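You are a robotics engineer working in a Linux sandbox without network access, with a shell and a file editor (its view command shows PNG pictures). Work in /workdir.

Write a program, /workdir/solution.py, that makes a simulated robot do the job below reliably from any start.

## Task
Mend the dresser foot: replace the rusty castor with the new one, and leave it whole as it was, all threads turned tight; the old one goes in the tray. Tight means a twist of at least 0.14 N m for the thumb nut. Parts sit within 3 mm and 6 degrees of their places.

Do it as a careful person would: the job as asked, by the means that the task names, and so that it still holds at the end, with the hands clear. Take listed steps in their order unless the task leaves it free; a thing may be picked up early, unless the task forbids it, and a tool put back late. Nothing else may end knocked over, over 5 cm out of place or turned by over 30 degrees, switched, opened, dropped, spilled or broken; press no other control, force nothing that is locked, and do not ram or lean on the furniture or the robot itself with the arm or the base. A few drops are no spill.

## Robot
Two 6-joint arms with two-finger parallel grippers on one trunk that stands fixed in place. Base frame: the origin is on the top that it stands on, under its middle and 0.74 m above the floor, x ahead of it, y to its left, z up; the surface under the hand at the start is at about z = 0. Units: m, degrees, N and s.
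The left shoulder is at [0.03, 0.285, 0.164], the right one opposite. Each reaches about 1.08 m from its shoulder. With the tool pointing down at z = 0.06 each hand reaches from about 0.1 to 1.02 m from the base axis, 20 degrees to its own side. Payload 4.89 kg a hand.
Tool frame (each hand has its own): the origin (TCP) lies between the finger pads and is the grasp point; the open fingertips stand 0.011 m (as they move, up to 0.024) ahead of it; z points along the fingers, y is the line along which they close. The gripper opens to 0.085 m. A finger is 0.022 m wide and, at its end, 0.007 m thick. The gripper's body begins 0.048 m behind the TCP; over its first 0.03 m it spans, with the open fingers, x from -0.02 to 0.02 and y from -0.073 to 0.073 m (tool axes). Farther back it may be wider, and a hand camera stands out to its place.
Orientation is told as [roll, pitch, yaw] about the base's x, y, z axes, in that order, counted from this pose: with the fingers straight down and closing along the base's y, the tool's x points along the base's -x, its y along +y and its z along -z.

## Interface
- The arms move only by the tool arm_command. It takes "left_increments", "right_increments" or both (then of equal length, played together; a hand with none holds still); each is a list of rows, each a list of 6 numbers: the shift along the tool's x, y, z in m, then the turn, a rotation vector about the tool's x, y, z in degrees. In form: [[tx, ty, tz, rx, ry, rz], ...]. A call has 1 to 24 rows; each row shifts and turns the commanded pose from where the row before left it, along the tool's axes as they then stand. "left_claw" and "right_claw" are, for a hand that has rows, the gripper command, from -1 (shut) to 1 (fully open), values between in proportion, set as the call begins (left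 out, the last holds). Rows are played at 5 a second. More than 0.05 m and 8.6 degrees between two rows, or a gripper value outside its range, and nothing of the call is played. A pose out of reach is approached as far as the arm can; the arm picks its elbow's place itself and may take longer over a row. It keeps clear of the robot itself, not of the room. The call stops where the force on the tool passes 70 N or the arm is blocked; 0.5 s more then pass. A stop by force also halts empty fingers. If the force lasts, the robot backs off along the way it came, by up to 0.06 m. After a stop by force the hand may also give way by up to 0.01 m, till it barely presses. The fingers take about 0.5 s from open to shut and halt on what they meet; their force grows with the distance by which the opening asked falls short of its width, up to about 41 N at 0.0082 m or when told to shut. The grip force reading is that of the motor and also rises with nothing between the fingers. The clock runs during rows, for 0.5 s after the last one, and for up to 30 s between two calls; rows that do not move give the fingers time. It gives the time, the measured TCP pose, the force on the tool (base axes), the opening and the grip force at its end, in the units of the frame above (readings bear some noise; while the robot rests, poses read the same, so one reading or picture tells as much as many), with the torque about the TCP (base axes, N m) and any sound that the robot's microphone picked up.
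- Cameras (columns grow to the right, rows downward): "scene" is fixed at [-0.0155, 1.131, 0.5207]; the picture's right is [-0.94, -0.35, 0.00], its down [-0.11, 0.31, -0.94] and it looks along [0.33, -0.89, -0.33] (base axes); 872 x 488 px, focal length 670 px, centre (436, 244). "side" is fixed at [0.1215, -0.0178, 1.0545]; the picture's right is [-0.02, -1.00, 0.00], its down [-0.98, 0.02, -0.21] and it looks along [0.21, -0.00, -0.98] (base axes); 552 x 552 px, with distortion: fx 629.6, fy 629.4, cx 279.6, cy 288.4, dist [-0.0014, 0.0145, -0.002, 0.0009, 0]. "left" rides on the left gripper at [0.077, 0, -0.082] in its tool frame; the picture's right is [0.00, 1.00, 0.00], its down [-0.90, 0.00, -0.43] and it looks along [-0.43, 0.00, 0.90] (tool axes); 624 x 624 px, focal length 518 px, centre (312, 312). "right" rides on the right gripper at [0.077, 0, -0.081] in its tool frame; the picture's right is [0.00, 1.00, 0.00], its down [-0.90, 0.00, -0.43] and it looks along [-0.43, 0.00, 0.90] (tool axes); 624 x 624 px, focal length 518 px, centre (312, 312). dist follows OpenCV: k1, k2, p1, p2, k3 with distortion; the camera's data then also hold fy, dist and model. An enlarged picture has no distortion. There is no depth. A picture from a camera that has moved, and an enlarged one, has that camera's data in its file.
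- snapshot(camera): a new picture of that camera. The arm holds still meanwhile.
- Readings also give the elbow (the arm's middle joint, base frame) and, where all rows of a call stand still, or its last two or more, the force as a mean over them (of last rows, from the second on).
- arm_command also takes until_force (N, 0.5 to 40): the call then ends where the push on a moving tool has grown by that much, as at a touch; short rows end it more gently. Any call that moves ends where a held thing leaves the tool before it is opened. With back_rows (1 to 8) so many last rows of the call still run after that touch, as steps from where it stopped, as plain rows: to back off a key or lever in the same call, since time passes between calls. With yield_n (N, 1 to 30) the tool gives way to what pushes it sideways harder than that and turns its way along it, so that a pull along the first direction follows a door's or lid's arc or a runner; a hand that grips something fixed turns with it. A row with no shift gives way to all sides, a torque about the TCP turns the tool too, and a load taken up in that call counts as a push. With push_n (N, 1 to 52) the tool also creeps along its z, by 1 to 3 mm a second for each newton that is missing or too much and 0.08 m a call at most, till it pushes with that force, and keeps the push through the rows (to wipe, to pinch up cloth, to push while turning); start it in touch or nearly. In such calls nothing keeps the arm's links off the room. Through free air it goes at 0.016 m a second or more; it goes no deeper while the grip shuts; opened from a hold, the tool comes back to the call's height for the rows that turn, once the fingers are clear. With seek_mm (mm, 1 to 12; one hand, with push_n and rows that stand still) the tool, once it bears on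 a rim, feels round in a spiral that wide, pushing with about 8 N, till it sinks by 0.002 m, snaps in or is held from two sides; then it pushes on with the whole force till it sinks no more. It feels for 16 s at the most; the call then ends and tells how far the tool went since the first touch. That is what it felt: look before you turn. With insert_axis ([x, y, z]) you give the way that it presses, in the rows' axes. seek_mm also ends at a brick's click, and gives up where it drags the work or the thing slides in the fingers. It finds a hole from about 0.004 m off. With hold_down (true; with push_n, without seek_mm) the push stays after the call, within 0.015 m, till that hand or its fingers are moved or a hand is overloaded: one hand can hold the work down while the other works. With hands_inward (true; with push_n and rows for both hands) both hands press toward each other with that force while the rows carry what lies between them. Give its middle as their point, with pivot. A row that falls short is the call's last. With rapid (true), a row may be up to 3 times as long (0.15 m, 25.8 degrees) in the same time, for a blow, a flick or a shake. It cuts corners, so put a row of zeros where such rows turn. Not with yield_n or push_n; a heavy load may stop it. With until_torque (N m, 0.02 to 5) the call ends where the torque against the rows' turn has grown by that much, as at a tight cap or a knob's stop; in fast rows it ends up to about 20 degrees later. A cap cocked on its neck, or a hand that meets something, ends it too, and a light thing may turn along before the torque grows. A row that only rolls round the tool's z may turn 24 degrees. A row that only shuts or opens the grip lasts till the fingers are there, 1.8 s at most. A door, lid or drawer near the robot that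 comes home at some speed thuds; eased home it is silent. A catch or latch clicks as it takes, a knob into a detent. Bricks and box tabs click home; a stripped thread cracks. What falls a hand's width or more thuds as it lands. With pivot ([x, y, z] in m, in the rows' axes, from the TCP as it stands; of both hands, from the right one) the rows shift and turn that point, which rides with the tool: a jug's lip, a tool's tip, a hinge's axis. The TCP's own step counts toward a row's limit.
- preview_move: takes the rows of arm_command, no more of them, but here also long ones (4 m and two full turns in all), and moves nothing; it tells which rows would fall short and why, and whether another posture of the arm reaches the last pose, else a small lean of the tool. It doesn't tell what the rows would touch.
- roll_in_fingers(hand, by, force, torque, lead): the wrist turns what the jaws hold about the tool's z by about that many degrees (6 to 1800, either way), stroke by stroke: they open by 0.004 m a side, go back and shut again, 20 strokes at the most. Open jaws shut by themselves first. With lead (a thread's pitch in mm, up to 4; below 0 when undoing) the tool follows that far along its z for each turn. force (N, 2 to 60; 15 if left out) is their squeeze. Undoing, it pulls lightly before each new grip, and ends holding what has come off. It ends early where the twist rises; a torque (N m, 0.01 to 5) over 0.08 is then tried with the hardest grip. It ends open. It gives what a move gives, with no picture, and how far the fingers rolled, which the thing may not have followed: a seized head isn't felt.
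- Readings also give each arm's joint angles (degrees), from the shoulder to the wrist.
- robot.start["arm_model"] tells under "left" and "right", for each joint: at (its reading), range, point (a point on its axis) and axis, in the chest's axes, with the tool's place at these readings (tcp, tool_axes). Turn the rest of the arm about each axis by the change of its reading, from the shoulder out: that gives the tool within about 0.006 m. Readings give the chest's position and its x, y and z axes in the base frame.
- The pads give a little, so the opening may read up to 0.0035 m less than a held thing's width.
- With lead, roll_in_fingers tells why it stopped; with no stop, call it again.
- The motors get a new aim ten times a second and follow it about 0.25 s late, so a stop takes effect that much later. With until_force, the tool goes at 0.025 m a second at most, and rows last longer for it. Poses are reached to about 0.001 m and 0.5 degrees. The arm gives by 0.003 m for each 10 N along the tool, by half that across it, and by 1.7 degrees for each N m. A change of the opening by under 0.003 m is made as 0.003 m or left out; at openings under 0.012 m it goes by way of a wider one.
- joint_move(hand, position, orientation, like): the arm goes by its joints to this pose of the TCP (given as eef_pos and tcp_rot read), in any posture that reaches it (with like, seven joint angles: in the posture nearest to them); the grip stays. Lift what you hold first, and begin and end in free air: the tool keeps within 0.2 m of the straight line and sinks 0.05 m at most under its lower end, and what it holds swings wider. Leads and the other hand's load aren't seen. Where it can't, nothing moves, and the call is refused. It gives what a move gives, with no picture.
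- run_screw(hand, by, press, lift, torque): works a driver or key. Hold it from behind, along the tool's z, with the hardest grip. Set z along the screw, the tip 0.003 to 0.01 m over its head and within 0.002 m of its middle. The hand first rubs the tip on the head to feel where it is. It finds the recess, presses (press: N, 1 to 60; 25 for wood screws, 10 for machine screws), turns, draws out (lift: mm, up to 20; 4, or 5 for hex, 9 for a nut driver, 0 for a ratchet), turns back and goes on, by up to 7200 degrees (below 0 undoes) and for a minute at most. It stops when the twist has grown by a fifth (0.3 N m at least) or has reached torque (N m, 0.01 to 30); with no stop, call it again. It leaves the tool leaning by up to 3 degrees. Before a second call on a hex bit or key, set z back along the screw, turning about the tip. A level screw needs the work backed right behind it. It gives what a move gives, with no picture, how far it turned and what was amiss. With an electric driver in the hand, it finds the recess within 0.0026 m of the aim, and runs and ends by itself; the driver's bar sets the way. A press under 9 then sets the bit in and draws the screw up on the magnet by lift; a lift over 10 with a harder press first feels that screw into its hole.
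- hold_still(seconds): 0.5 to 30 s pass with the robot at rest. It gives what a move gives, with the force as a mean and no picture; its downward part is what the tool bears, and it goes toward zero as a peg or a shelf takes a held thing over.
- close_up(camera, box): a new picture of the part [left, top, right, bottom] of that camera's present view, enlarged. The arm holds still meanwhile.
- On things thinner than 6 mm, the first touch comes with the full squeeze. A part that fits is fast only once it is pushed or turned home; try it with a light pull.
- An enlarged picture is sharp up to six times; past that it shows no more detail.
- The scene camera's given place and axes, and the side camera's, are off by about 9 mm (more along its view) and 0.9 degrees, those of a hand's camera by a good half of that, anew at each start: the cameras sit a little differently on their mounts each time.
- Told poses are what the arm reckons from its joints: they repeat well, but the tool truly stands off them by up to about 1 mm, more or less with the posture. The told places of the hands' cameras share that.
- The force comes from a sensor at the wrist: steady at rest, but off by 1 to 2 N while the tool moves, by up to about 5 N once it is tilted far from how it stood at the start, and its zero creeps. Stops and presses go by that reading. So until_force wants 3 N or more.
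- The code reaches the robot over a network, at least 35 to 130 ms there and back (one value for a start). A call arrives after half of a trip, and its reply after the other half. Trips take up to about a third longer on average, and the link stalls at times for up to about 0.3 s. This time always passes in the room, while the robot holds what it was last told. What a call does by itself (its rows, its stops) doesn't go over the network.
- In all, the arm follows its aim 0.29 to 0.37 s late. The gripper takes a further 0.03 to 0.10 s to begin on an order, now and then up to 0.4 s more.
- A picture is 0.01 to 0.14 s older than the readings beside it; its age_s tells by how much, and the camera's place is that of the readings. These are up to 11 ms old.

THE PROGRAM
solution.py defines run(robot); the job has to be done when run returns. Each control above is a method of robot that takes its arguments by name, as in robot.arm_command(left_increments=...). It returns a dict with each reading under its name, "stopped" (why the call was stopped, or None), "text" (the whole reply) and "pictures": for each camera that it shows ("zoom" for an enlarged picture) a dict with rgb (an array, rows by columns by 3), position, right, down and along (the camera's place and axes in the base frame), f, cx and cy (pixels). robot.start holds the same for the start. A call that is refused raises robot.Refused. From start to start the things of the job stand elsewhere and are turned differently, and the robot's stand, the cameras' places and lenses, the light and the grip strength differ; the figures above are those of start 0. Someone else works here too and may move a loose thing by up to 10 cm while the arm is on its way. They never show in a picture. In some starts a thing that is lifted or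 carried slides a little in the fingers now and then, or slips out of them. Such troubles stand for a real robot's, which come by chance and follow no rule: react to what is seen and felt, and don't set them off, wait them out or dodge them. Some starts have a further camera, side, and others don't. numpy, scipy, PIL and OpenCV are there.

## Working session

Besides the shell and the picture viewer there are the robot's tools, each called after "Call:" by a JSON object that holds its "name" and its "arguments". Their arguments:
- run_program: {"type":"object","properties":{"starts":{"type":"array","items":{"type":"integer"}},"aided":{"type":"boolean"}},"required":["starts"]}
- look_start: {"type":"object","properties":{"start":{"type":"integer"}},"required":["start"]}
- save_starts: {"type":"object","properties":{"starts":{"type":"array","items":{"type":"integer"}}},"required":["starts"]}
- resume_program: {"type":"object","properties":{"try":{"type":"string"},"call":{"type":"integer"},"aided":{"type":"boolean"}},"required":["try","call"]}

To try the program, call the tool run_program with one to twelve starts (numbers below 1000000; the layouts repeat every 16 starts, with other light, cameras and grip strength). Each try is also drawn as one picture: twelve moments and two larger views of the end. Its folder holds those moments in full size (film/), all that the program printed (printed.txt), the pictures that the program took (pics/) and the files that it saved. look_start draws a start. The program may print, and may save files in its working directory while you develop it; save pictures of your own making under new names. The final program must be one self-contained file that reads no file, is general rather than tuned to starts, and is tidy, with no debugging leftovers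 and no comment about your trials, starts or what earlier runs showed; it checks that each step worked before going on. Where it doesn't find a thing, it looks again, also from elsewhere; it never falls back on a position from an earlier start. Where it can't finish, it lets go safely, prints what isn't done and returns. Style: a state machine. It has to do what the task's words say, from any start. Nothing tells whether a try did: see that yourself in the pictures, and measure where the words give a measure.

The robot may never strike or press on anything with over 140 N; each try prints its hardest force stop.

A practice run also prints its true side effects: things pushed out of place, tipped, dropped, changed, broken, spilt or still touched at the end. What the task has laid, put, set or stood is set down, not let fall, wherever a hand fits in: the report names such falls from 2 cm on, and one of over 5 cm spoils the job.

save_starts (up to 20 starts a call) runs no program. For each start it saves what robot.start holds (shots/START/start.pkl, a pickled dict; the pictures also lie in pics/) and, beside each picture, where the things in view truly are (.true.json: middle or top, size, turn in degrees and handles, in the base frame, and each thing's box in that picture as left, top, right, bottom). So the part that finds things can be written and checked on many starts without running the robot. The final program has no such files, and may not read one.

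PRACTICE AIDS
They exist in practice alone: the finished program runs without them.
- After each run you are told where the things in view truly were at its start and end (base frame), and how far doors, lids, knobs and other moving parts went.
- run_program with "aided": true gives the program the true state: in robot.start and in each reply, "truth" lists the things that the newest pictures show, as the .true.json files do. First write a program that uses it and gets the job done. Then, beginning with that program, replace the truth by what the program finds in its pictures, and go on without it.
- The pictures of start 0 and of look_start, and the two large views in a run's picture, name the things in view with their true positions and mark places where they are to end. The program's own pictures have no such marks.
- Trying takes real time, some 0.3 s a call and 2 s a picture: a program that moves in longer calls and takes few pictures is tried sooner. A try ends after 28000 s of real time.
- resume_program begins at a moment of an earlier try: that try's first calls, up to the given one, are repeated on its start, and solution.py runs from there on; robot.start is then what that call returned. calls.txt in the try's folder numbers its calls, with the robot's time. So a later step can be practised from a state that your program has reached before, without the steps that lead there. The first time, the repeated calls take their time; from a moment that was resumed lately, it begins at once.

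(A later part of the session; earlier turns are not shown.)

```bash
cd /workdir && cat src/a_shapes.py src/b_vision.py
```

```text
"""Mend the dresser foot: swap its rusty castor for the new one.

The right arm folds out of the way and the left arm does the work, guided by
its own camera. Lengths are in metres and angles in degrees, in the base frame.
"""
import itertools

import cv2
import numpy as np
from scipy.optimize import least_squares
from scipy.spatial.transform import Rotation

MM = 0.001
UP = np.array([0., 0., 1.])

# The parts.
NUT_R, NUT_H, BORE_R, PITCH = 0.012, 0.015, 0.0041, 0.00125
STUD_TIP_R, BOLT_R = 0.0031, 0.056
PLATE_T, CORNER_R, HOLE_R = 0.003, 0.014, 0.0042
WHEEL_R, WHEEL_W, TRAIL, AXLE_H = 0.022, 0.0175, 0.010, 0.041
WOOD_AHEAD, WOOD_BEHIND, WOOD_SIDE, RIM_W = 0.095, 0.065, 0.090, 0.018

# Heights above the table.
BOARD_Z, TRAY_FLOOR_Z, TRAY_RIM_Z = 0.009, 0.013, 0.037
WOOD_Z, STUD_Z, RIM_Z = 0.049, 0.062, 0.071
SEATED_Z = WOOD_Z + PLATE_T + NUT_H     # top of a nut that is home
STARTED_Z = 0.075                       # top of a nut at the start of its thread


# ---------------------------------------------------------------- geometry

def heading(angle):
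    """Level unit vector(s) at this angle from the x axis."""
    angle = np.radians(angle)
    return np.stack([np.cos(angle), np.sin(angle), 0 * angle], -1)


def bearing(vector):
    return np.degrees(np.arctan2(vector[1], vector[0]))


def wrap(angle, period=360.):
    return (angle + period / 2) % period - period / 2


def turn(rotation_vector):
    return Rotation.from_rotvec(rotation_vector, degrees=True).as_matrix()


def turn_vector(matrix):
    return Rotation.from_matrix(matrix).as_rotvec(degrees=True)


def at_height(point, z):
    return np.array([point[0], point[1], z])


def apart(a, b):
    """Level distance between points."""
    return np.linalg.norm((np.asarray(a) - b)[..., :2], axis=-1)


def corners(centre, angle):
    """The three studs of the foot, or the three holes of a plate."""
    return centre + BOLT_R * heading(angle + np.array([0., 120., 240.]))


def ring(radius, sense=1, centre=0.):
    """Points of a circular edge, and directions from the face across the edge."""
    rays = heading(np.arange(0, 360, 5.))
    return centre + radius * rays, sense * rays


def rounded(vertices, radius):
    """The same for a polygon (counter-clockwise) grown by a radius."""
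    points, normals = [], []
    for a, b, c in zip(vertices, np.roll(vertices, -1, 0), np.roll(vertices, -2, 0)):
        along = np.arange(0, 1, MM / np.linalg.norm(b - a))
        bend = np.arange(0, (bearing(c - b) - bearing(b - a)) % 360, np.degrees(MM / radius))
        points += [a + t * (b - a) for t in along] + [b] * len(bend)
        normals += [bearing(b - a) - 90 + t for t in [*0 * along, *bend]]
    normals = heading(np.array(normals))
    return np.array(points) + radius * normals, normals


# Outlines of flat faces: each is a list of edges about the face's own origin.
NUT = [ring(NUT_R), ring(BORE_R, -1)]
STUD = [ring(STUD_TIP_R)]
PLATE = [rounded(corners(0., 0.), CORNER_R)] + [ring(HOLE_R, -1, c) for c in corners(0., 0.)]
WOOD = [rounded(np.array([[WOOD_AHEAD, WOOD_SIDE, 0], [-WOOD_BEHIND, WOOD_SIDE, 0],
                          [-WOOD_BEHIND, -WOOD_SIDE, 0], [WOOD_AHEAD, -WOOD_SIDE, 0]]), 0.1 * MM)]


def wheel_points(base, angle):
    """Points on the tread of a castor whose plate rests at base."""
    around = np.radians(np.arange(0, 360, 10.))[:, None]
    spokes = np.cos(around) * heading(angle) + np.sin(around) * UP
    hub = base + TRAIL * heading(angle) + AXLE_H * UP
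    return np.vstack([hub + (WHEEL_R - bevel) * spokes
                      + side * (WHEEL_W / 2 - 1.5 * MM + bevel) * heading(angle + 90)
                      for side in (-1, 1) for bevel in (0, 1.5 * MM)])


# ------------------------------------------------------------------ vision

class View:
    """A picture of the hand camera; mount corrects the camera's told pose."""

    def __init__(self, picture, mount, blinds=()):
        self.picture = picture
        told = np.column_stack([picture[name] for name in ('right', 'down', 'along')])
        self.axes = told @ turn(mount[3:])
        self.position = picture['position'] + told @ mount[:3]
        self.focal = picture['f']
        self.middle = np.array([picture['cx'], picture['cy']]) - 0.5
        self.clear = np.ones(picture['rgb'].shape[:2], np.uint8)
        self.blurred = {}
        for body in blinds:
            self.hide(body)

    def pixels(self, points):
        local = (points - self.position) @ self.axes
        flat = self.focal * local[..., :2] / np.maximum(local[..., 2:], MM)
        return (flat + self.middle).astype(np.float32)

    def on_level(self, pixel, z):
        ray = self.axes @ np.append((pixel - self.middle) / self.focal, 1.)
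        return self.position + ray * (z - self.position[2]) / ray[2]

    def pixel_size(self, point):
        return np.linalg.norm(point - self.position) / self.focal

    def hide(self, body):
        """Leave out of account what the hull of these points covers."""
        cv2.fillConvexPoly(self.clear, cv2.convexHull(self.pixels(body).astype(np.int32)), 0)

    def sees(self, grid):
        return cv2.remap(self.clear, self.pixels(grid), None, cv2.INTER_NEAREST) > 0

    def shades(self, blur=0.7):
        """The logarithm of the colours, in which edges look alike in any light."""
        blur = round(max(blur, 0.7), 1)
        if blur not in self.blurred:
            rgb = self.picture['rgb'].astype(np.float32)
            self.blurred[blur] = np.log(cv2.GaussianBlur(rgb, (0, 0), blur) + 8)
        return self.blurred[blur]

    def sample(self, image, grid):
        return cv2.remap(image, self.pixels(grid), None, cv2.INTER_LINEAR,
                         borderMode=cv2.BORDER_REPLICATE)


def edge_field(shades, faint):
    """Per pixel, the doubled direction of the gradient, weighted 0 to 1 by its strength."""
    first, second = np.gradient(shades, axis=(0, 1))
    aa, bb, ab = (first * first).sum(-1), (second * second).sum(-1), (first * second).sum(-1)
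    field = np.dstack([aa - bb, 2 * ab]) / (aa + bb + faint ** 2)[..., None]
    return field.astype(np.float32)


class Plan:
    """A square of one level as seen from straight above, made from a view."""

    def __init__(self, view, centre, half, step):
        ticks = np.arange(-half, half + step / 2, step)
        x, y = np.meshgrid(ticks, ticks, indexing='ij')
        self.points = centre + np.stack([x, y, 0 * x], -1)
        self.step = step
        self.seen = view.sees(self.points)
        self.shades = view.sample(view.shades(0.6 * step / view.pixel_size(centre)), self.points)
        self.edges = edge_field(self.shades, 0.06) * self.seen[..., None]

    def match(self, outline, angle=0.):
        """For each place, how well the edges follow the outline laid there (up to 1)."""
        points, normals = (np.vstack(part) @ turn(angle * UP).T for part in zip(*outline))
        cells = np.round(points[:, :2] / self.step).astype(int)
        half = np.abs(cells).max()
        doubled = 2 * np.arctan2(normals[:, 1], normals[:, 0])
        kernel = np.zeros((2 * half + 1, 2 * half + 1, 2), np.float32)
        np.add.at(kernel, tuple((cells + half).T),
                  np.column_stack([np.cos(doubled), np.sin(doubled)]) / len(cells))
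        return sum(cv2.filter2D(self.edges[..., k], -1, kernel[..., k],
                                borderType=cv2.BORDER_CONSTANT) for k in (0, 1))

    def best_match(self, outline, angles, allowed=True):
        """The score, place and angle at which an outline fits best."""
        found = []
        for angle in angles:
            score = self.match(outline, angle) * allowed
            cell = np.unravel_index(score.argmax(), score.shape)
            found.append((float(score[cell]), self.points[cell], float(angle)))
        return max(found, key=lambda match: match[0])

    def ring_mean(self, image, inner, outer):
        half = int(outer / self.step)
        radius = np.hypot(*np.mgrid[-half:half + 1, -half:half + 1]) * self.step
        kernel = ((radius >= inner) & (radius <= outer)).astype(np.float32)
        return cv2.filter2D(image, -1, kernel / kernel.sum())

    def peaks(self, score, least):
        """The places where a score has a peak, with the scores, best first."""
        size = 2 * int(8 * MM / self.step) + 1
        tops = (score >= cv2.dilate(score, np.ones((size, size)))) & (score > least)
        return sorted(zip(self.points[tops], score[tops]), key=lambda peak: -peak[1])[:12]

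    def nuts(self, least):
        red, green, blue = np.moveaxis(self.shades, -1, 0)
        brass = (green - blue) - 1.5 * (red - green)
        brighter = self.ring_mean(brass, 6 * MM, 10 * MM) - self.ring_mean(brass, 15 * MM, 20 * MM)
        score = 0.5 * self.match(NUT[:1]) + 0.3 * self.match(NUT[1:]) + np.clip(brighter, -0.1, 0.3)
        return self.peaks(score, least)

    def studs(self, least):
        steel = self.shades[..., 2] - self.shades[..., 0]
        bluer = self.ring_mean(steel, 0, 2.5 * MM) - self.ring_mean(steel, 5 * MM, 8 * MM)
        return self.peaks(0.7 * self.match(STUD) + np.clip(bluer, -0.1, 0.3), least)


def first_edges(view, points, normals, reach):
    """How far along each normal the first clear edge lies (NaN where there is none)."""
    ticks = np.arange(-reach - 1.5 * MM, reach, 0.1 * MM)
    grid = points[:, None] + ticks[:, None] * normals[:, None]
    slope = np.linalg.norm(np.gradient(view.sample(view.shades(), grid), axis=1), axis=-1)
    slope = cv2.GaussianBlur(slope, (7, 1), 1.2)
    near = ticks > -reach
    seen = view.sees(grid)[:, near].all(1)
    grain = np.median(slope[seen][:, ~near]) if seen.any() else 0.
    slope = slope[:, near]
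    least = np.maximum(0.35 * slope.max(1, keepdims=True), 3 * grain + 0.001)
    inner = slope[:, 1:-1]
    edge = (inner >= slope[:, :-2]) & (inner > slope[:, 2:]) & (inner > least)
    return np.where(edge.any(1) & seen, ticks[near][edge.argmax(1) + 1], np.nan), seen


def fit_outline(view, outline, centre, axes=np.eye(3), shift=(3, 3, 0), twist=(0, 0, 0), reach=1.5):
    """Refine the pose of a flat face from its edges.

    shift (mm) and twist (degrees) tell how far the pose may be off along and about the base
    axes, and reach (mm) how far from the outline its edges are sought. Returns the centre, the
    axes, and the share of the outline's visible part that lies on an edge.
    """
    points, normals = (np.vstack(part) for part in zip(*outline))
    parts = np.repeat(np.eye(len(outline)), [len(edge[0]) for edge in outline], 0)
    spread = np.r_[np.multiply(shift, MM), np.radians(twist), [0.5 * MM] * len(outline)]
    moved = np.zeros(len(spread))
    for span in (reach, reach, (reach + 1) / 2, 1.):
        arms, across = points @ axes.T, normals @ axes.T
        offsets, seen = first_edges(view, centre + arms, across, span * MM)
        found = np.isfinite(offsets)
        if found.sum() < 20:
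            return centre, axes, 0.
        rays = centre + arms - view.position
        levers = across - np.outer((across * rays).sum(1) / (rays @ axes[:, 2]), axes[:, 2])
        rows = (np.hstack([levers, np.cross(arms, levers), parts]) * spread)[found] / MM
        offsets = offsets[found] / MM
        weights = np.ones(len(offsets))
        for scale in (1., 0.6, 0.4, 0.3, 0.3, 0.3):
            weighted = rows.T * weights ** 2
            step = np.linalg.solve(weighted @ rows + 0.5 * np.eye(len(spread)),
                                   weighted @ offsets - 0.5 * moved)
            misses = offsets - rows @ step
            weights = 1 / (1 + (misses / scale) ** 2)
        moved[:6] += step[:6]
        centre = centre + (step * spread)[:3]
        axes = turn(np.degrees((step * spread)[3:6])) @ axes
    return centre, axes, (abs(misses) < 0.45).sum() / max(seen.sum(), len(seen) / 2)


def find_nut(view, guess, within):
    """The top of an upright nut near the guess and at its height, or None."""
    for top, _ in Plan(view, guess, within + 20 * MM, 0.6 * MM).nuts(0.45):
        if apart(top, guess) < within:
            top, _, quality = fit_outline(view, NUT, top)
            if quality > 0.55:
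                return top
    return None


def find_stud(view, guess, within):
    """The tip of a stud near the guess, or None."""
    for tip, _ in Plan(view, guess, within + 10 * MM, 0.4 * MM).studs(0.3):
        if apart(tip, guess) < within:
            tip, _, quality = fit_outline(view, STUD, tip, reach=1.)
            if quality > 0.6:
                return tip
    return None


def find_wheel(view, base):
    """The way in which the wheel of a castor trails, and how well that fits (up to 1)."""
    blur = max(0.5 * MM / view.pixel_size(base + AXLE_H * UP), 1.)
    field = edge_field(view.shades(blur), 0.08 / blur)

    def score(angle):
        hull = cv2.convexHull(view.pixels(wheel_points(base, angle)))[:, 0]
        hull = np.vstack([hull, hull[:1]])
        run = np.r_[0, np.cumsum(np.linalg.norm(np.diff(hull, axis=0), axis=1))]
        marks = np.linspace(0, run[-1], 120, endpoint=False)
        rim = np.column_stack([np.interp(marks, run, hull[:, k]) for k in (0, 1)])
        doubled = 2 * np.arctan2(*(np.roll(rim, -1, 0) - np.roll(rim, 1, 0)).T[::-1])
        edges = cv2.remap(field, rim[None].astype(np.float32), None, cv2.INTER_LINEAR)[0]
        return float(np.mean(edges[:, 0] * np.cos(doubled) - edges[:, 1] * np.sin(doubled)))

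    quality, angle = max((score(angle), angle) for angle in np.arange(-180, 180, 1.5))
    return angle, quality


def find_tray(view, guess):
    """The middle and the angle of the red tray if all of it shows, or None."""
    plan = Plan(view, at_height(guess, TRAY_RIM_Z), 0.26, 2 * MM)
    red, green, blue = np.moveaxis(plan.shades, -1, 0)
    mask = (((red - green) - 1.5 * abs(green - blue) > 0.25) & plan.seen).astype(np.uint8)
    mask = cv2.morphologyEx(mask, cv2.MORPH_OPEN, np.ones((3, 3)))
    for contour in cv2.findContours(mask, cv2.RETR_EXTERNAL, cv2.CHAIN_APPROX_SIMPLE)[0]:
        (column, row), size, angle = cv2.minAreaRect(contour)
        if 0.168 < min(size) * plan.step and max(size) * plan.step < 0.205:
            return plan.points[round(row), round(column)], -angle
    return None


def nut_triangle(peaks):
    """The centre and the angle of the three nuts that best match the studs, or None."""
    best, found = 0., None
    for trio in itertools.combinations(peaks, 3):
        tops = np.array([top for top, _ in trio])
        score = sum(score for _, score in trio)
        if score > best and abs(apart(tops, np.roll(tops, 1, 0)) - BOLT_R * 3 ** 0.5).max() < 5 * MM:
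            best, found = score, fit_corners(dict(enumerate(tops)), tops.mean(0), None)
    return found


def calibrate(sights, centre, angle):
    """The camera's mount and the foot's pose from sights of the three seated nuts.

    A sight is a picture, the number of a nut and its pixel. Also returns the largest miss.
    """
    def misses(x):
        tops = corners(np.append(x[6:8], SEATED_Z), x[8])
        seen = [(View(picture, x[:6]).on_level(pixel, SEATED_Z) - tops[k])[:2] / (0.2 * MM)
                for picture, k, pixel in sights]
        return np.concatenate(seen + [x[:3] / (5 * MM), x[3:6] / 0.6])

    fit = least_squares(misses, np.r_[np.zeros(6), centre[:2], angle], loss='soft_l1',
                        x_scale=[MM] * 3 + [0.1] * 3 + [MM, MM, 0.1])
    return fit.x[:6], np.append(fit.x[6:8], WOOD_Z), fit.x[8], abs(fit.fun[:-6]).max() * 0.2 * MM
```

```bash
cd /workdir && cat src/c_hand.py src/d_job.py; cat dev/build.sh dev/logger.py
```

```text
# -------------------------------------------------------------------- hand

DOWN = np.diag([-1., 1., -1.])          # the tool's axes with the fingers straight down
STILL = [0.] * 6
FULLY_OPEN = 0.085
CAMERA_AT, CAMERA_ALONG = np.array([0.077, 0., -0.082]), np.array([-0.432, 0., 0.902])
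LOOK_LEAN = 25.6                        # at this lean the camera looks straight down
YAWS = np.arange(-186., 107., 2.)       # what the left wrist reaches all over the board

# A finger and its linkage in mm: back from the tip, out from the pad, and half the width.
FINGER_HULL = np.array([[0, 7, 11], [6, 14, 11], [50, 32, 14.5], [97, 50, 15]]) * MM
FINGER_PIECES = np.array([[[0, 7, 11], [40, 7, 11]], [[6, 14, 7], [42, 14, 7]],
                          [[42, 28, 14], [100, 52, 20]]]) * MM


class Trouble(Exception):
    """A step did not work."""


def attitude(yaw, lean=0.):
    """Tool axes that lean about the closing line, the camera being on the side opposite yaw."""
    return turn(yaw * UP) @ turn([0., lean, 0.]) @ DOWN


def tip_reach(gap):
    """How far the fingertips stand ahead of the tool point."""
    return np.sqrt(0.0575 ** 2 - (gap / 2 - 0.0057) ** 2) - 0.0329


def room(obstacles, place, axes, gap):
    """The least distance from the fingers and the camera to any of the obstacle points."""
    x, y, z = ((obstacles - place) @ axes).T
    back = tip_reach(gap) - z
    out, half = (np.interp(back, FINGER_HULL[:, 0], FINGER_HULL[:, k]) for k in (1, 2))
    fingers = np.max([abs(y) - gap / 2 - out, abs(x) - half, -back], 0)
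    camera = np.max([abs(x - 0.06) - 0.045, abs(y) - 0.03, z + 0.06], 0)
    return min(fingers.min(), camera.min())


class Hand:
    """One arm. It keeps track of the commanded pose, since all rows are relative to that."""

    def __init__(self, robot, side):
        self.robot, self.side, self.reading = robot, side, robot.start
        self.aim, self.aim_axes = self.place, self.axes
        self.lean, self.yaw = self.read('tcp_rot')[1:]
        self.mount = np.zeros(6)

    def read(self, name):
        return self.reading[f'{self.side}_{name}']

    @property
    def place(self):
        return np.array(self.read('eef_pos'))

    @property
    def axes(self):
        return Rotation.from_euler('xyz', self.read('tcp_rot'), degrees=True).as_matrix() @ DOWN

    @property
    def gap(self):
        return self.read('finger_gap')

    @property
    def upthrust(self):
        """The upward force on the tool; a load or a pull makes it less."""
        return self.reading.get(f'{self.side}_mean force', self.read('ft_force'))[2]

    @property
    def twist(self):
        """The torque against a clockwise turn."""
        return self.read('torque')[2]

    def increments(self, rows):
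        return {f'{self.side}_increments': np.array(rows, float).tolist()}

    def play(self, rows, gap=None, trust=0., **options):
        """Play rows and tell whether they were stopped.

        trust (0 to 1) is how much of the pose's error the following moves make up for.
        """
        if gap is not None:
            options[f'{self.side}_claw'] = 2 * gap / FULLY_OPEN - 1
        self.reading = self.robot.arm_command(**self.increments(rows), **options)
        for row in rows:
            self.aim = self.aim + self.aim_axes @ row[:3]
            self.aim_axes = self.aim_axes @ turn(row[3:])
        stopped = self.reading['stopped'] is not None
        if stopped or np.linalg.norm(self.place - self.aim) > 6 * MM:
            trust = 1.
        self.aim = self.aim + trust * (self.place - self.aim)
        self.aim_axes = self.aim_axes @ turn(trust * turn_vector(self.aim_axes.T @ self.axes))
        joints = self.read('joint angles')
        rough = (joints[-1] - joints[0]) * (1 if self.side == 'left' else -1)
        self.yaw = rough + wrap(bearing(self.aim_axes[:, 1]) - 90 - rough)
        self.lean = turn_vector(turn(-self.yaw * UP) @ self.aim_axes @ DOWN)[1]
        return stopped

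    def rows_through(self, stops, step=0.045, swing=8.):
        """The rows that lead in straight lines through stops of (place, yaw, lean)."""
        rows, axes = [], self.aim_axes
        for (a, *angles_a), (b, *angles_b) in itertools.pairwise(
                [(self.aim, self.yaw, self.lean), *stops]):
            change = np.subtract(angles_b, angles_a)
            count = int(max(np.linalg.norm(b - a) / step, np.linalg.norm(change) / swing)) + 1
            for done in np.arange(1, count + 1) / count:
                following = attitude(*(angles_a + done * change))
                rows.append([*((b - a) @ axes / count), *turn_vector(axes.T @ following)])
                axes = following
        return rows

    def reaches(self, stops):
        preview = self.robot.preview_move(**self.increments(self.rows_through(stops, 0.1, 40.)))
        return 'fall short' not in preview['text']

    def move(self, place, yaw=None, lean=None, gap=None, step=0.045, trust=0.4):
        stop = (np.asarray(place), self.yaw if yaw is None else yaw, self.lean if lean is None else lean)
        rows = self.rows_through([stop], step)
        for first in range(0, len(rows), 24):
            if self.play(rows[first:first + 24], gap, trust * (first + 24 >= len(rows))):
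                raise Trouble(self.reading['stopped'])
        if np.linalg.norm(self.place - place) > 6 * MM:
            raise Trouble('a place is out of reach')

    def settle(self, place, yaw=None, lean=None):
        """Move, and make up for what the joints fall short by."""
        for _ in range(3):
            self.move(place, yaw, lean, trust=0.8)
            if apart(self.place, place) < 0.3 * MM:
                break

    def touch_down(self, z, force=4., step=0.005):
        """Sink straight to this height; tell whether a touch ended that."""
        rows = self.rows_through([(at_height(self.aim, z), self.yaw, self.lean)], step)
        return self.play(rows, until_force=force)

    def rise(self, z, gap=None):
        if self.aim[2] < z - MM:
            self.move(at_height(self.aim, z), gap=gap)

    def grip(self, gap):
        self.play([STILL] * 3, gap)

    def roll(self, angle, pitch=0., most=23.9):
        """Rows that roll counter-clockwise by angle and follow a thread of this pitch."""
        count = int(abs(angle) / most) + 1
        return [[0., 0., -pitch * angle / 360 / count, 0., 0., -angle / count]] * count

    def see(self):
        """A view with the fingers left out of account."""
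        picture = self.robot.snapshot(camera=self.side)['pictures'][self.side]
        fingers = [np.array([[x * half, side * (self.gap / 2 + y * out), tip_reach(self.gap) - back]
                             for back, out, half in piece for x in (-1, 1) for y in (0, 1)])
                   for piece in FINGER_PIECES for side in (-1, 1)]
        return View(picture, self.mount, [self.place + body @ self.axes.T for body in fingers])

    def look(self, target, distance, yaw=0., lean=LOOK_LEAN):
        place = target - attitude(yaw, lean) @ (CAMERA_AT + distance * CAMERA_ALONG)
        self.move(place, yaw, lean, FULLY_OPEN)
        return self.see()


# --------------------------------------------------------------------- job

TRAVEL_Z = 0.155                        # here the fingertips pass over everything on the board
CARRY_Z = 0.080                         # a carried plate passes over the foot at this height
NUT_HOLD = 0.014                        # from a held nut's top up to the tool point
HOVER = 0.026                           # from there up to where the hand looks at the nut
SHUT, STROKE_GAP, APPROACH_GAP, CASTOR_GAP = 0.012, 0.032, 0.036, 0.050
RESTS = np.array([[0.068, -0.050, 0.], [0.030, 0.058, 0.], [0.020, -0.063, 0.]])


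class Job:
    def __init__(self, robot):
        self.robot = robot
        self.hand = Hand(robot, 'left')
        self.centre = np.array([0.35, 0., WOOD_Z])
        self.angle = 0.
        self.wheel = None
        self.lying = {}

    def on_foot(self, points):
        return self.centre + points @ turn(self.angle * UP).T

    def stud(self, k, z):
        return at_height(corners(self.centre, self.angle)[k], z)

    def obstacles(self, but=None):
        line = np.linspace(0, 1, 60)[:, None]
        corner = np.array([WOOD_AHEAD, WOOD_SIDE, RIM_Z - WOOD_Z])
        points = [self.on_foot(corner - line * [0, 2 * WOOD_SIDE, 0]),
                  self.on_foot(corner - line * [WOOD_AHEAD + WOOD_BEHIND, 0, 0])]
        if self.wheel is not None:
            points.append(wheel_points(self.centre, self.wheel))
        for top in [*self.lying.values(), *corners(at_height(self.centre, SEATED_Z), self.angle)]:
            if min(apart(top, place) for place in but) > 10 * MM:
                points.append(top + NUT[0][0])
        return np.vstack(points)

    def sector(self, top):
        obstacles = self.obstacles([top])
        free = [room(obstacles, top + NUT_HOLD * UP, attitude(yaw), STROKE_GAP) > 2 * MM for yaw in YAWS]
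        runs = [[yaw for yaw, _ in run] for ok, run in itertools.groupby(zip(YAWS, free), lambda p: p[1]) if ok]
        best = max(runs, key=lambda run: min(run[-1] - run[0], 119) - 0.01 * abs(np.mean(run) + 20))
        sweep = min(best[-1] - best[0], 119)
        log('SECTOR', [(r[0], r[-1]) for r in runs])  # dev
        return np.mean(best) - sweep / 2, sweep

    def carry_yaw(self, a, b):
        obstacles = self.obstacles([a, b])
        lifted = [at_height(a + t * (b - a), 0.084) for t in np.linspace(0, 1, 5)]

        def score(yaw):
            axes = attitude(yaw)
            least = min(room(obstacles, top + NUT_HOLD * UP, axes, APPROACH_GAP) for top in [a, b, *lifted])
            return min(least, 12 * MM) - 1e-5 * abs(yaw - self.hand.yaw)
        yaw = max(YAWS, key=score)
        log('CARRY YAW', yaw, score(yaw))  # dev
        return yaw

    def hover(self, top, yaw):
        hand = self.hand
        hand.rise(TRAVEL_Z)
        hand.move(at_height(top, TRAVEL_Z), yaw, 0., APPROACH_GAP)
        hand.move(top + (NUT_HOLD + HOVER) * UP)
        seen = find_nut(hand.see(), top, 12 * MM)
        log('HOVER', top, seen)  # dev
        if seen is None:
            raise Trouble('no nut')
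        return seen

    def survey(self):
        hand = self.hand
        hand.rise(0.36)
        hand.move([0.45, 0.25, 0.36])
        right = Hand(self.robot, 'right')
        right.rise(0.40)
        for place in ([0.48, -0.22, 0.58], [0.35, -0.08, 0.62], [0.12, -0.05, 0.66]):
            right.move(place)
        view = hand.look(at_height(self.centre, BOARD_Z), 0.42)
        centre, angle = nut_triangle(Plan(view, at_height(self.centre, SEATED_Z), 0.22, MM).nuts(0.5))
        sights = []
        for distance, yaw, lean in ((0.28, 0, LOOK_LEAN), (0.21, 90, 0), (0.19, 10, 0), (0.21, -70, 0), (0.19, -150, 0)):
            view = hand.look(centre, distance, yaw, lean)
            for k, guess in enumerate(corners(centre, angle)):
                top = find_nut(view, guess, 0.022)
                if top is not None:
                    sights.append((view.picture, k, view.pixels(top)))
        hand.mount, self.centre, self.angle, miss = calibrate(sights, centre, angle)
        self.wheel, quality = find_wheel(View(sights[0][0], hand.mount), self.centre)
        self.home_wheel = self.wheel - self.angle
        log('SURVEY', hand.mount, self.centre, self.angle, miss, len(sights), self.wheel, quality)  # dev

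    def unscrew(self, k):
        hand = self.hand
        top = self.stud(k, SEATED_Z)
        low, sweep = self.sector(top)
        seen = self.hover(top, low)
        if k == 0:
            for yaw in (low + 180 * (1 if low < -80 else -1), low + 90, low):
                hand.move(at_height(seen, TRAVEL_Z)); hand.move(hand.aim, yaw); hand.move(seen + (NUT_HOLD + HOVER) * UP)
                log('YAWTEST', yaw, find_nut(hand.see(), top, 12 * MM))
        hand.settle(seen + (NUT_HOLD + 0.013) * UP)
        hand.touch_down(seen[2] + NUT_HOLD, 5.)
        log('GRIPVIEW', find_nut(hand.see(), top, 12 * MM))
        hand.grip(SHUT)
        for _ in range(6):
            hand.play(hand.roll(4, PITCH, 1.5) + [STILL] * 2)
        hand.play([STILL] + hand.roll(-24), STROKE_GAP)
        turned = 24
        while turned < 9 * 360:
            turned += sweep
            test = turned > 5.3 * 360
            pull = [[0, 0, -2 * MM, 0, 0, 0], STILL, STILL] * test
            free = hand.upthrust
            hand.play([STILL] + hand.roll(sweep, PITCH) + pull, SHUT)
            if test:
                log('PULL', turned / 360, hand.upthrust - free)
                if hand.upthrust - free > -2.:
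                    return
            hand.play([STILL] + hand.roll(-sweep) + [[0, 0, 2 * MM, 0, 0, 0]] * test, STROKE_GAP, 0.2)
        raise Trouble('stuck')

    def lay_nut(self, k):
        hand = self.hand
        hand.see()
        rest = at_height(self.on_foot(RESTS[k]), WOOD_Z + NUT_H)
        yaw = self.carry_yaw(self.stud(k, STARTED_Z), rest)
        hand.move(self.stud(k, 0.084 + NUT_HOLD))
        hand.move(hand.aim, yaw)
        hand.move(at_height(rest, 0.084 + NUT_HOLD), step=0.02)
        hand.see()
        hand.touch_down(rest[2] + NUT_HOLD - 5 * MM)
        hand.grip(APPROACH_GAP)
        hand.move(rest + (NUT_HOLD + HOVER) * UP)
        self.lying[k] = find_nut(hand.see(), rest, 12 * MM)
        log('LAID', rest, self.lying[k])

    def look_at_foot(self):
        hand = self.hand
        hand.rise(TRAVEL_Z)
        view = hand.look(self.centre, 0.28)
        score, centre, angle = Plan(view, self.centre, 0.2, 1.5 * MM).best_match(WOOD, self.angle + np.arange(-30, 31, 1.5))
        centre2, axes, quality = fit_outline(view, WOOD, centre, turn(angle * UP), twist=(0, 0, 2), reach=2.)
        log('FOOT', score, centre - self.centre, angle - self.angle, quality, centre2 - self.centre, bearing(axes[:, 0]) - self.angle)
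        return view

    def take_castor(self, base, wheel, yaw, lean):
        hand = self.hand
        place = base + 0.006 * heading(wheel) + (AXLE_H + 0.002) * UP - 0.005 * attitude(yaw, lean)[:, 2]
        hand.rise(TRAVEL_Z)
        hand.move(at_height(place, max(TRAVEL_Z, place[2] + 0.06)), yaw, lean, CASTOR_GAP)
        hand.move(place + 0.045 * UP)
        hand.see()
        hand.touch_down(place[2], 5.)
        hand.grip(0.)
        hand.see()
        return place - base

    def old_to_tray(self):
        hand = self.hand
        hand.rise(TRAVEL_Z)
        tray, tray_angle = find_tray(hand.look(np.array([0.30, self.centre[1] + 0.24, BOARD_Z]), 0.42), np.array([0.3, self.centre[1] + 0.24, 0]))
        view = self.look_at_foot()
        self.wheel, quality = find_wheel(view, self.centre)
        yaw = wrap(self.wheel + 180)
        for lean, last in [(lean, yaw + change) for lean in (0, 15, 25, 35) for change in (0, -30, -60)]:
            place = self.centre + 0.048 * UP
            if hand.reaches([(place + 0.06 * UP, yaw, lean), (place, yaw, lean), (at_height(tray, 0.13), last, lean), (at_height(tray, 0.05), last, lean)]):
                break
        log('OLD', tray, self.wheel, quality, yaw, lean, last)
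        offset = self.take_castor(self.centre, self.wheel, yaw, lean)
        hand.touch_down(CARRY_Z + offset[2], 12.)
        hand.see()
        offset = turn((last - yaw) * UP) @ offset
        hand.move(at_height(tray, CARRY_Z) + offset, last, step=0.03)
        hand.see()
        hand.move(at_height(tray, TRAY_RIM_Z + 0.008) + offset)
        hand.touch_down(TRAY_FLOOR_Z + offset[2] - 8 * MM)
        hand.grip(CASTOR_GAP)
        hand.rise(TRAVEL_Z)
        hand.see()
        self.wheel = None

    def held_plate(self, view, base, angle, wheel):
        view.hide(wheel_points(base, wheel))
        plan = Plan(view, base + PLATE_T * UP, 0.09, 0.8 * MM)
        score, centre, angle = plan.best_match(PLATE, angle + np.arange(-12, 13, 1.5))
        centre, axes, quality = fit_outline(view, PLATE, centre, turn(angle * UP), (3, 3, 3), (3, 3, 3))
        log('HELD', round(score, 2), round(quality, 2), (centre - self.hand.place) @ self.hand.axes * 1e3, turn_vector(axes @ turn(-self.hand.yaw * UP)), centre - base)
        return centre, axes

    def new_castor(self):
        hand = self.hand
        view = self.look_at_foot()
        log('STUDS', [find_stud(view, self.stud(k, STUD_Z), 6 * MM) - self.stud(k, STUD_Z) for k in range(3)])
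        guess = np.array([0.26, self.centre[1] - 0.24, BOARD_Z + PLATE_T])
        view = hand.look(guess, 0.40, 45.)
        score, top, angle = Plan(view, guess, 0.24, 1.5 * MM).best_match(PLATE, np.arange(0, 120, 3.))
        view = hand.look(top, 0.28, 45.)
        score2, top, angle = Plan(view, top, 0.09, MM).best_match(PLATE, angle + np.arange(-6, 7, 1.5))
        top, axes, quality = fit_outline(view, PLATE, top, turn(angle * UP), (3, 3, 3), (0, 0, 3))
        base = top - PLATE_T * UP
        wheel, quality2 = find_wheel(view, base)
        angle = wheel + 180 + wrap(bearing(axes[:, 0]) - wheel - 180, 120)
        log('NEW', score, score2, quality, top, angle, wheel, quality2)
        place = base + 0.048 * UP
        for lean, yaw in [(lean, yaw) for lean in (0, 15, -15) for yaw in sorted(wrap(wheel) + np.arange(-360, 361, 180), key=lambda y: abs(y + 40))[:2]]:
            if hand.reaches([(place + 0.1 * UP, yaw, lean), (place, yaw, lean)]):
                break
        last = wrap(self.angle + yaw - angle + 90) - 90
        log('GRASP', yaw, lean, last)
        offset = self.take_castor(base, wheel, yaw, lean)
        hand.move(base + offset + 0.015 * UP)
        self.held_plate(hand.see(), base + 0.015 * UP, angle, wheel)
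        hand.move(at_height(base, CARRY_Z) + offset)
        offset = turn((last - yaw) * UP) @ offset
        wheel += last - yaw
        angle += last - yaw
        base = at_height(self.centre, CARRY_Z) + 0.035 * heading(last)
        hand.move(base + offset, last, step=0.03)
        view = hand.see()
        centre, axes = self.held_plate(view, base, angle, wheel)
        view.hide(centre + PLATE[0][0] @ axes.T)
        log('STUDS', [None if (s := find_stud(view, self.stud(k, STUD_Z), 6 * MM)) is None else s - self.stud(k, STUD_Z) for k in range(3)])
        tips = {k: s for k in range(3) if (s := find_stud(view, self.stud(k, STUD_Z), 6 * MM)) is not None}
        if len(tips) < 2:
            hand.move(base + offset + 0.05 * heading(last + 90) - 0.0 * heading(last)); hand.see()
            hand.move(base + offset - 0.1 * heading(last)); hand.see()
            hand.move(base + offset); hand.see()
            self.centre = self.centre + np.mean([s - self.stud(k, STUD_Z) for k, s in tips.items()], 0)
        else:
            self.centre, self.angle = fit_corners(tips, self.centre, self.angle)
        for attempt in range(4):
            goal = at_height(self.centre, STUD_Z + PLATE_T + 4 * MM)
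            change = wrap(self.angle - bearing(axes[:, 0]), 120)
            log('ALIGN', centre - goal, change)
            if apart(centre, goal) < 0.35 * MM and abs(change) < 0.3:
                break
            wheel += change
            hand.settle(goal + turn(change * UP) @ (hand.place - centre), hand.yaw + change)
            centre, axes = self.held_plate(hand.see(), goal - PLATE_T * UP, self.angle, wheel)
        seated = hand.place[2] - (centre[2] - WOOD_Z - PLATE_T)
        touched = hand.touch_down(seated - 4 * MM, 6., 0.002)
        hand.play([STILL] * 3)
        log('SEAT', touched, hand.place[2] - seated)
        hand.see()
        hand.grip(CASTOR_GAP)
        view = self.look_at_foot()
        self.wheel, quality = find_wheel(view, self.centre)
        top, axes, q = fit_outline(view, PLATE, self.centre + PLATE_T * UP, turn(self.angle * UP), (3, 3, 3), (3, 3, 3))
        log('SEATED', self.wheel, quality, top - self.centre, turn_vector(axes @ turn(-self.angle * UP)), q)

    def screw_on(self, k):
        hand = self.hand
        tip = self.stud(k, STUD_Z)
        yaw = self.carry_yaw(self.lying[k], self.stud(k, STARTED_Z))
        top = self.hover(self.lying.pop(k), yaw)
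        hand.settle(top + (NUT_HOLD + 0.013) * UP)
        hand.touch_down(top[2] + NUT_HOLD, 5.)
        hand.grip(SHUT)
        held = (find_nut(hand.see(), top, 5 * MM) - hand.place) @ hand.axes
        log('NUT HELD', held * 1e3, (top - hand.place) @ hand.axes * 1e3)
        hand.move(at_height(hand.aim, 0.084 + NUT_HOLD))
        hand.move(at_height(tip, 0.084 + NUT_HOLD) + 0.016 * heading(yaw), step=0.02)
        view = hand.see()
        now = hand.place + hand.axes @ held
        seen = find_stud(view, tip, 4 * MM)
        log('NUT NOW', find_nut(view, now, 5 * MM) - now, 'STUD', None if seen is None else seen - tip)
        tip = tip if seen is None else seen
        hand.settle(tip + (NUT_H + 3 * MM) * UP - hand.axes @ held)
        hand.touch_down(STARTED_Z + held[2] - 4 * MM, 3.5, 0.0015)
        hand.play([STILL] * 3)
        log('TOUCH', hand.place[2] - held[2], hand.place + hand.axes @ held - tip)
        hand.see()
        low, sweep = self.sector(self.stud(k, SEATED_Z))
        hand.play(hand.roll(low + sweep - hand.yaw) + [STILL] * 2)
        turned = 0
        for stroke in range(45):
            slow = turned > 5 * 360
            test = stroke < 6
            push = [[0, 0, 0.8 * MM, 0, 0, 0]] * test
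            start = hand.yaw
            stopped = hand.play([STILL] + push + hand.roll(-sweep, PITCH, 8 if slow else 23.9) + [STILL] * 2, SHUT, until_torque=0.1)
            turned += start - hand.yaw
            if test or stroke % 4 == 0 or stopped:
                c, _, q = fit_outline(hand.see(), NUT, hand.place - NUT_HOLD * UP, shift=(0, 0, 3), reach=2.5)
                log('IN', round(turned / 360, 2), 'top', c[2], q)
            if stopped:
                break
            if test:
                hand.play([[0, 0, -2.3 * MM, 0, 0, 0], STILL, STILL])
                log('PULL', hand.upthrust)
                hand.play([[0, 0, 1.5 * MM, 0, 0, 0]])
            hand.play([STILL] + hand.roll(low + sweep - hand.yaw), STROKE_GAP, 0.2)
        hand.play([STILL] * 3)
        hand.play([STILL] + hand.roll(low + sweep - hand.yaw), STROKE_GAP, 0.2)
        hand.grip(SHUT)
        for _ in range(25):
            hand.play(hand.roll(-2.9, PITCH, 1.5) + [STILL])
            if abs(hand.twist) > (0.25, 0.35, 0.6)[k]:
                break
        hand.play([STILL] * 5)
        hand.grip(APPROACH_GAP)
        hand.see()


def fit_corners(points, centre, angle):
    """The centre and the angle of the bolt triangle from two or three numbered corners."""
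    seen = np.array(list(points.values()))
    if angle is None:
        spokes = np.radians([bearing(point - centre) for point in seen])
        return centre, np.degrees(np.angle(np.exp(3j * spokes).sum())) / 3
    model = corners(0., angle)[list(points)]
    a, b = (p[:, 0] + 1j * p[:, 1] for p in (seen - seen.mean(0), model - model.mean(0)))
    angle += np.degrees(np.angle((a * b.conj()).sum()))
    return at_height((seen - corners(0., angle)[list(points)]).mean(0), centre[2]), angle


def run(robot):
    job = Job(robot)
    job.survey()
    for k in (1, 0, 2):
        job.unscrew(k)
        job.lay_nut(k)
    job.old_to_tray()
    log('MARK NEW')
    job.new_castor()
    log('MARK NUTS')
    for k in (2, 0, 1):
        job.screw_on(k)
    job.look_at_foot()
#!/bin/bash
# dev build: logger appended.  'final' strips the dev lines.
cd /workdir
if [ "$1" = final ]; then cat src/*.py | grep -v '# dev$' > solution.py; else cat src/*.py dev/logger.py > solution.py; fi
python3 -c "import ast;ast.parse(open('solution.py').read())" && python3 -m pyflakes solution.py 2>/dev/null; wc -l solution.py

# ---- dev logger ----
_LOG=open('log.txt','w',buffering=1)
def log(*a):
    with np.printoptions(precision=4,suppress=True,linewidth=250): print(*a,file=_LOG)
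class _Proxy:
    def __init__(s,r): s._r=r; s.start=r.start; s.Refused=r.Refused; s.n=0; s.last={}
    def __getattr__(s,name):
        def f(**k):
            s.n+=1
            d=getattr(s._r,name)(**k)
            txt=' | '.join(l for l in d['text'].split('\n') if not l.startswith(('left_','right_','chest','time','right joints','left joints')))
            txt=txt.replace('the force on the tool changed by as much as was asked; the commanded pose now lies on the row\'s line, as far along as the tool got','FORCE')[:260]
            if 'right_eef_pos' in d:
                side='left' if 'left_increments' in k else 'right' if 'right_increments' in k else s.last.get('side','left'); s.last['side']=side
                rows=k.get(side+'_increments',[]); a={x:(round(y,3) if isinstance(y,float) else y) for x,y in k.items() if 'increments' not in x}
                log(f"#{s.n} t{d['time']}",side[0].upper()+f'{len(rows)}r',a or '',d[side+'_eef_pos'],d[side+'_tcp_rot'],'F',d.get(side+'_mean force',d[side+'_ft_force']),'T',d[side+'_torque'],'g',d[side+'_finger_gap'],d[side+'_gripper_force'],txt)
            else:
                log(f'#{s.n}',name,txt if name=='preview_move' else '')
                if d.get('truth') and name!='preview_move':
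                    log('   TRUTH',[(t['name'].replace('castor ','').replace('thumb ',''),t['centre'],t.get('yaw',t.get('now')),t.get('tilt','')) for t in d['truth'] if 'centre' in t and t['name'] in ('thumb nut','new castor','rusty castor','dresser foot','new castor fork','rusty castor fork','tray')])
            return d
        return f
_run=run
def run(robot): _run(_Proxy(robot))
```

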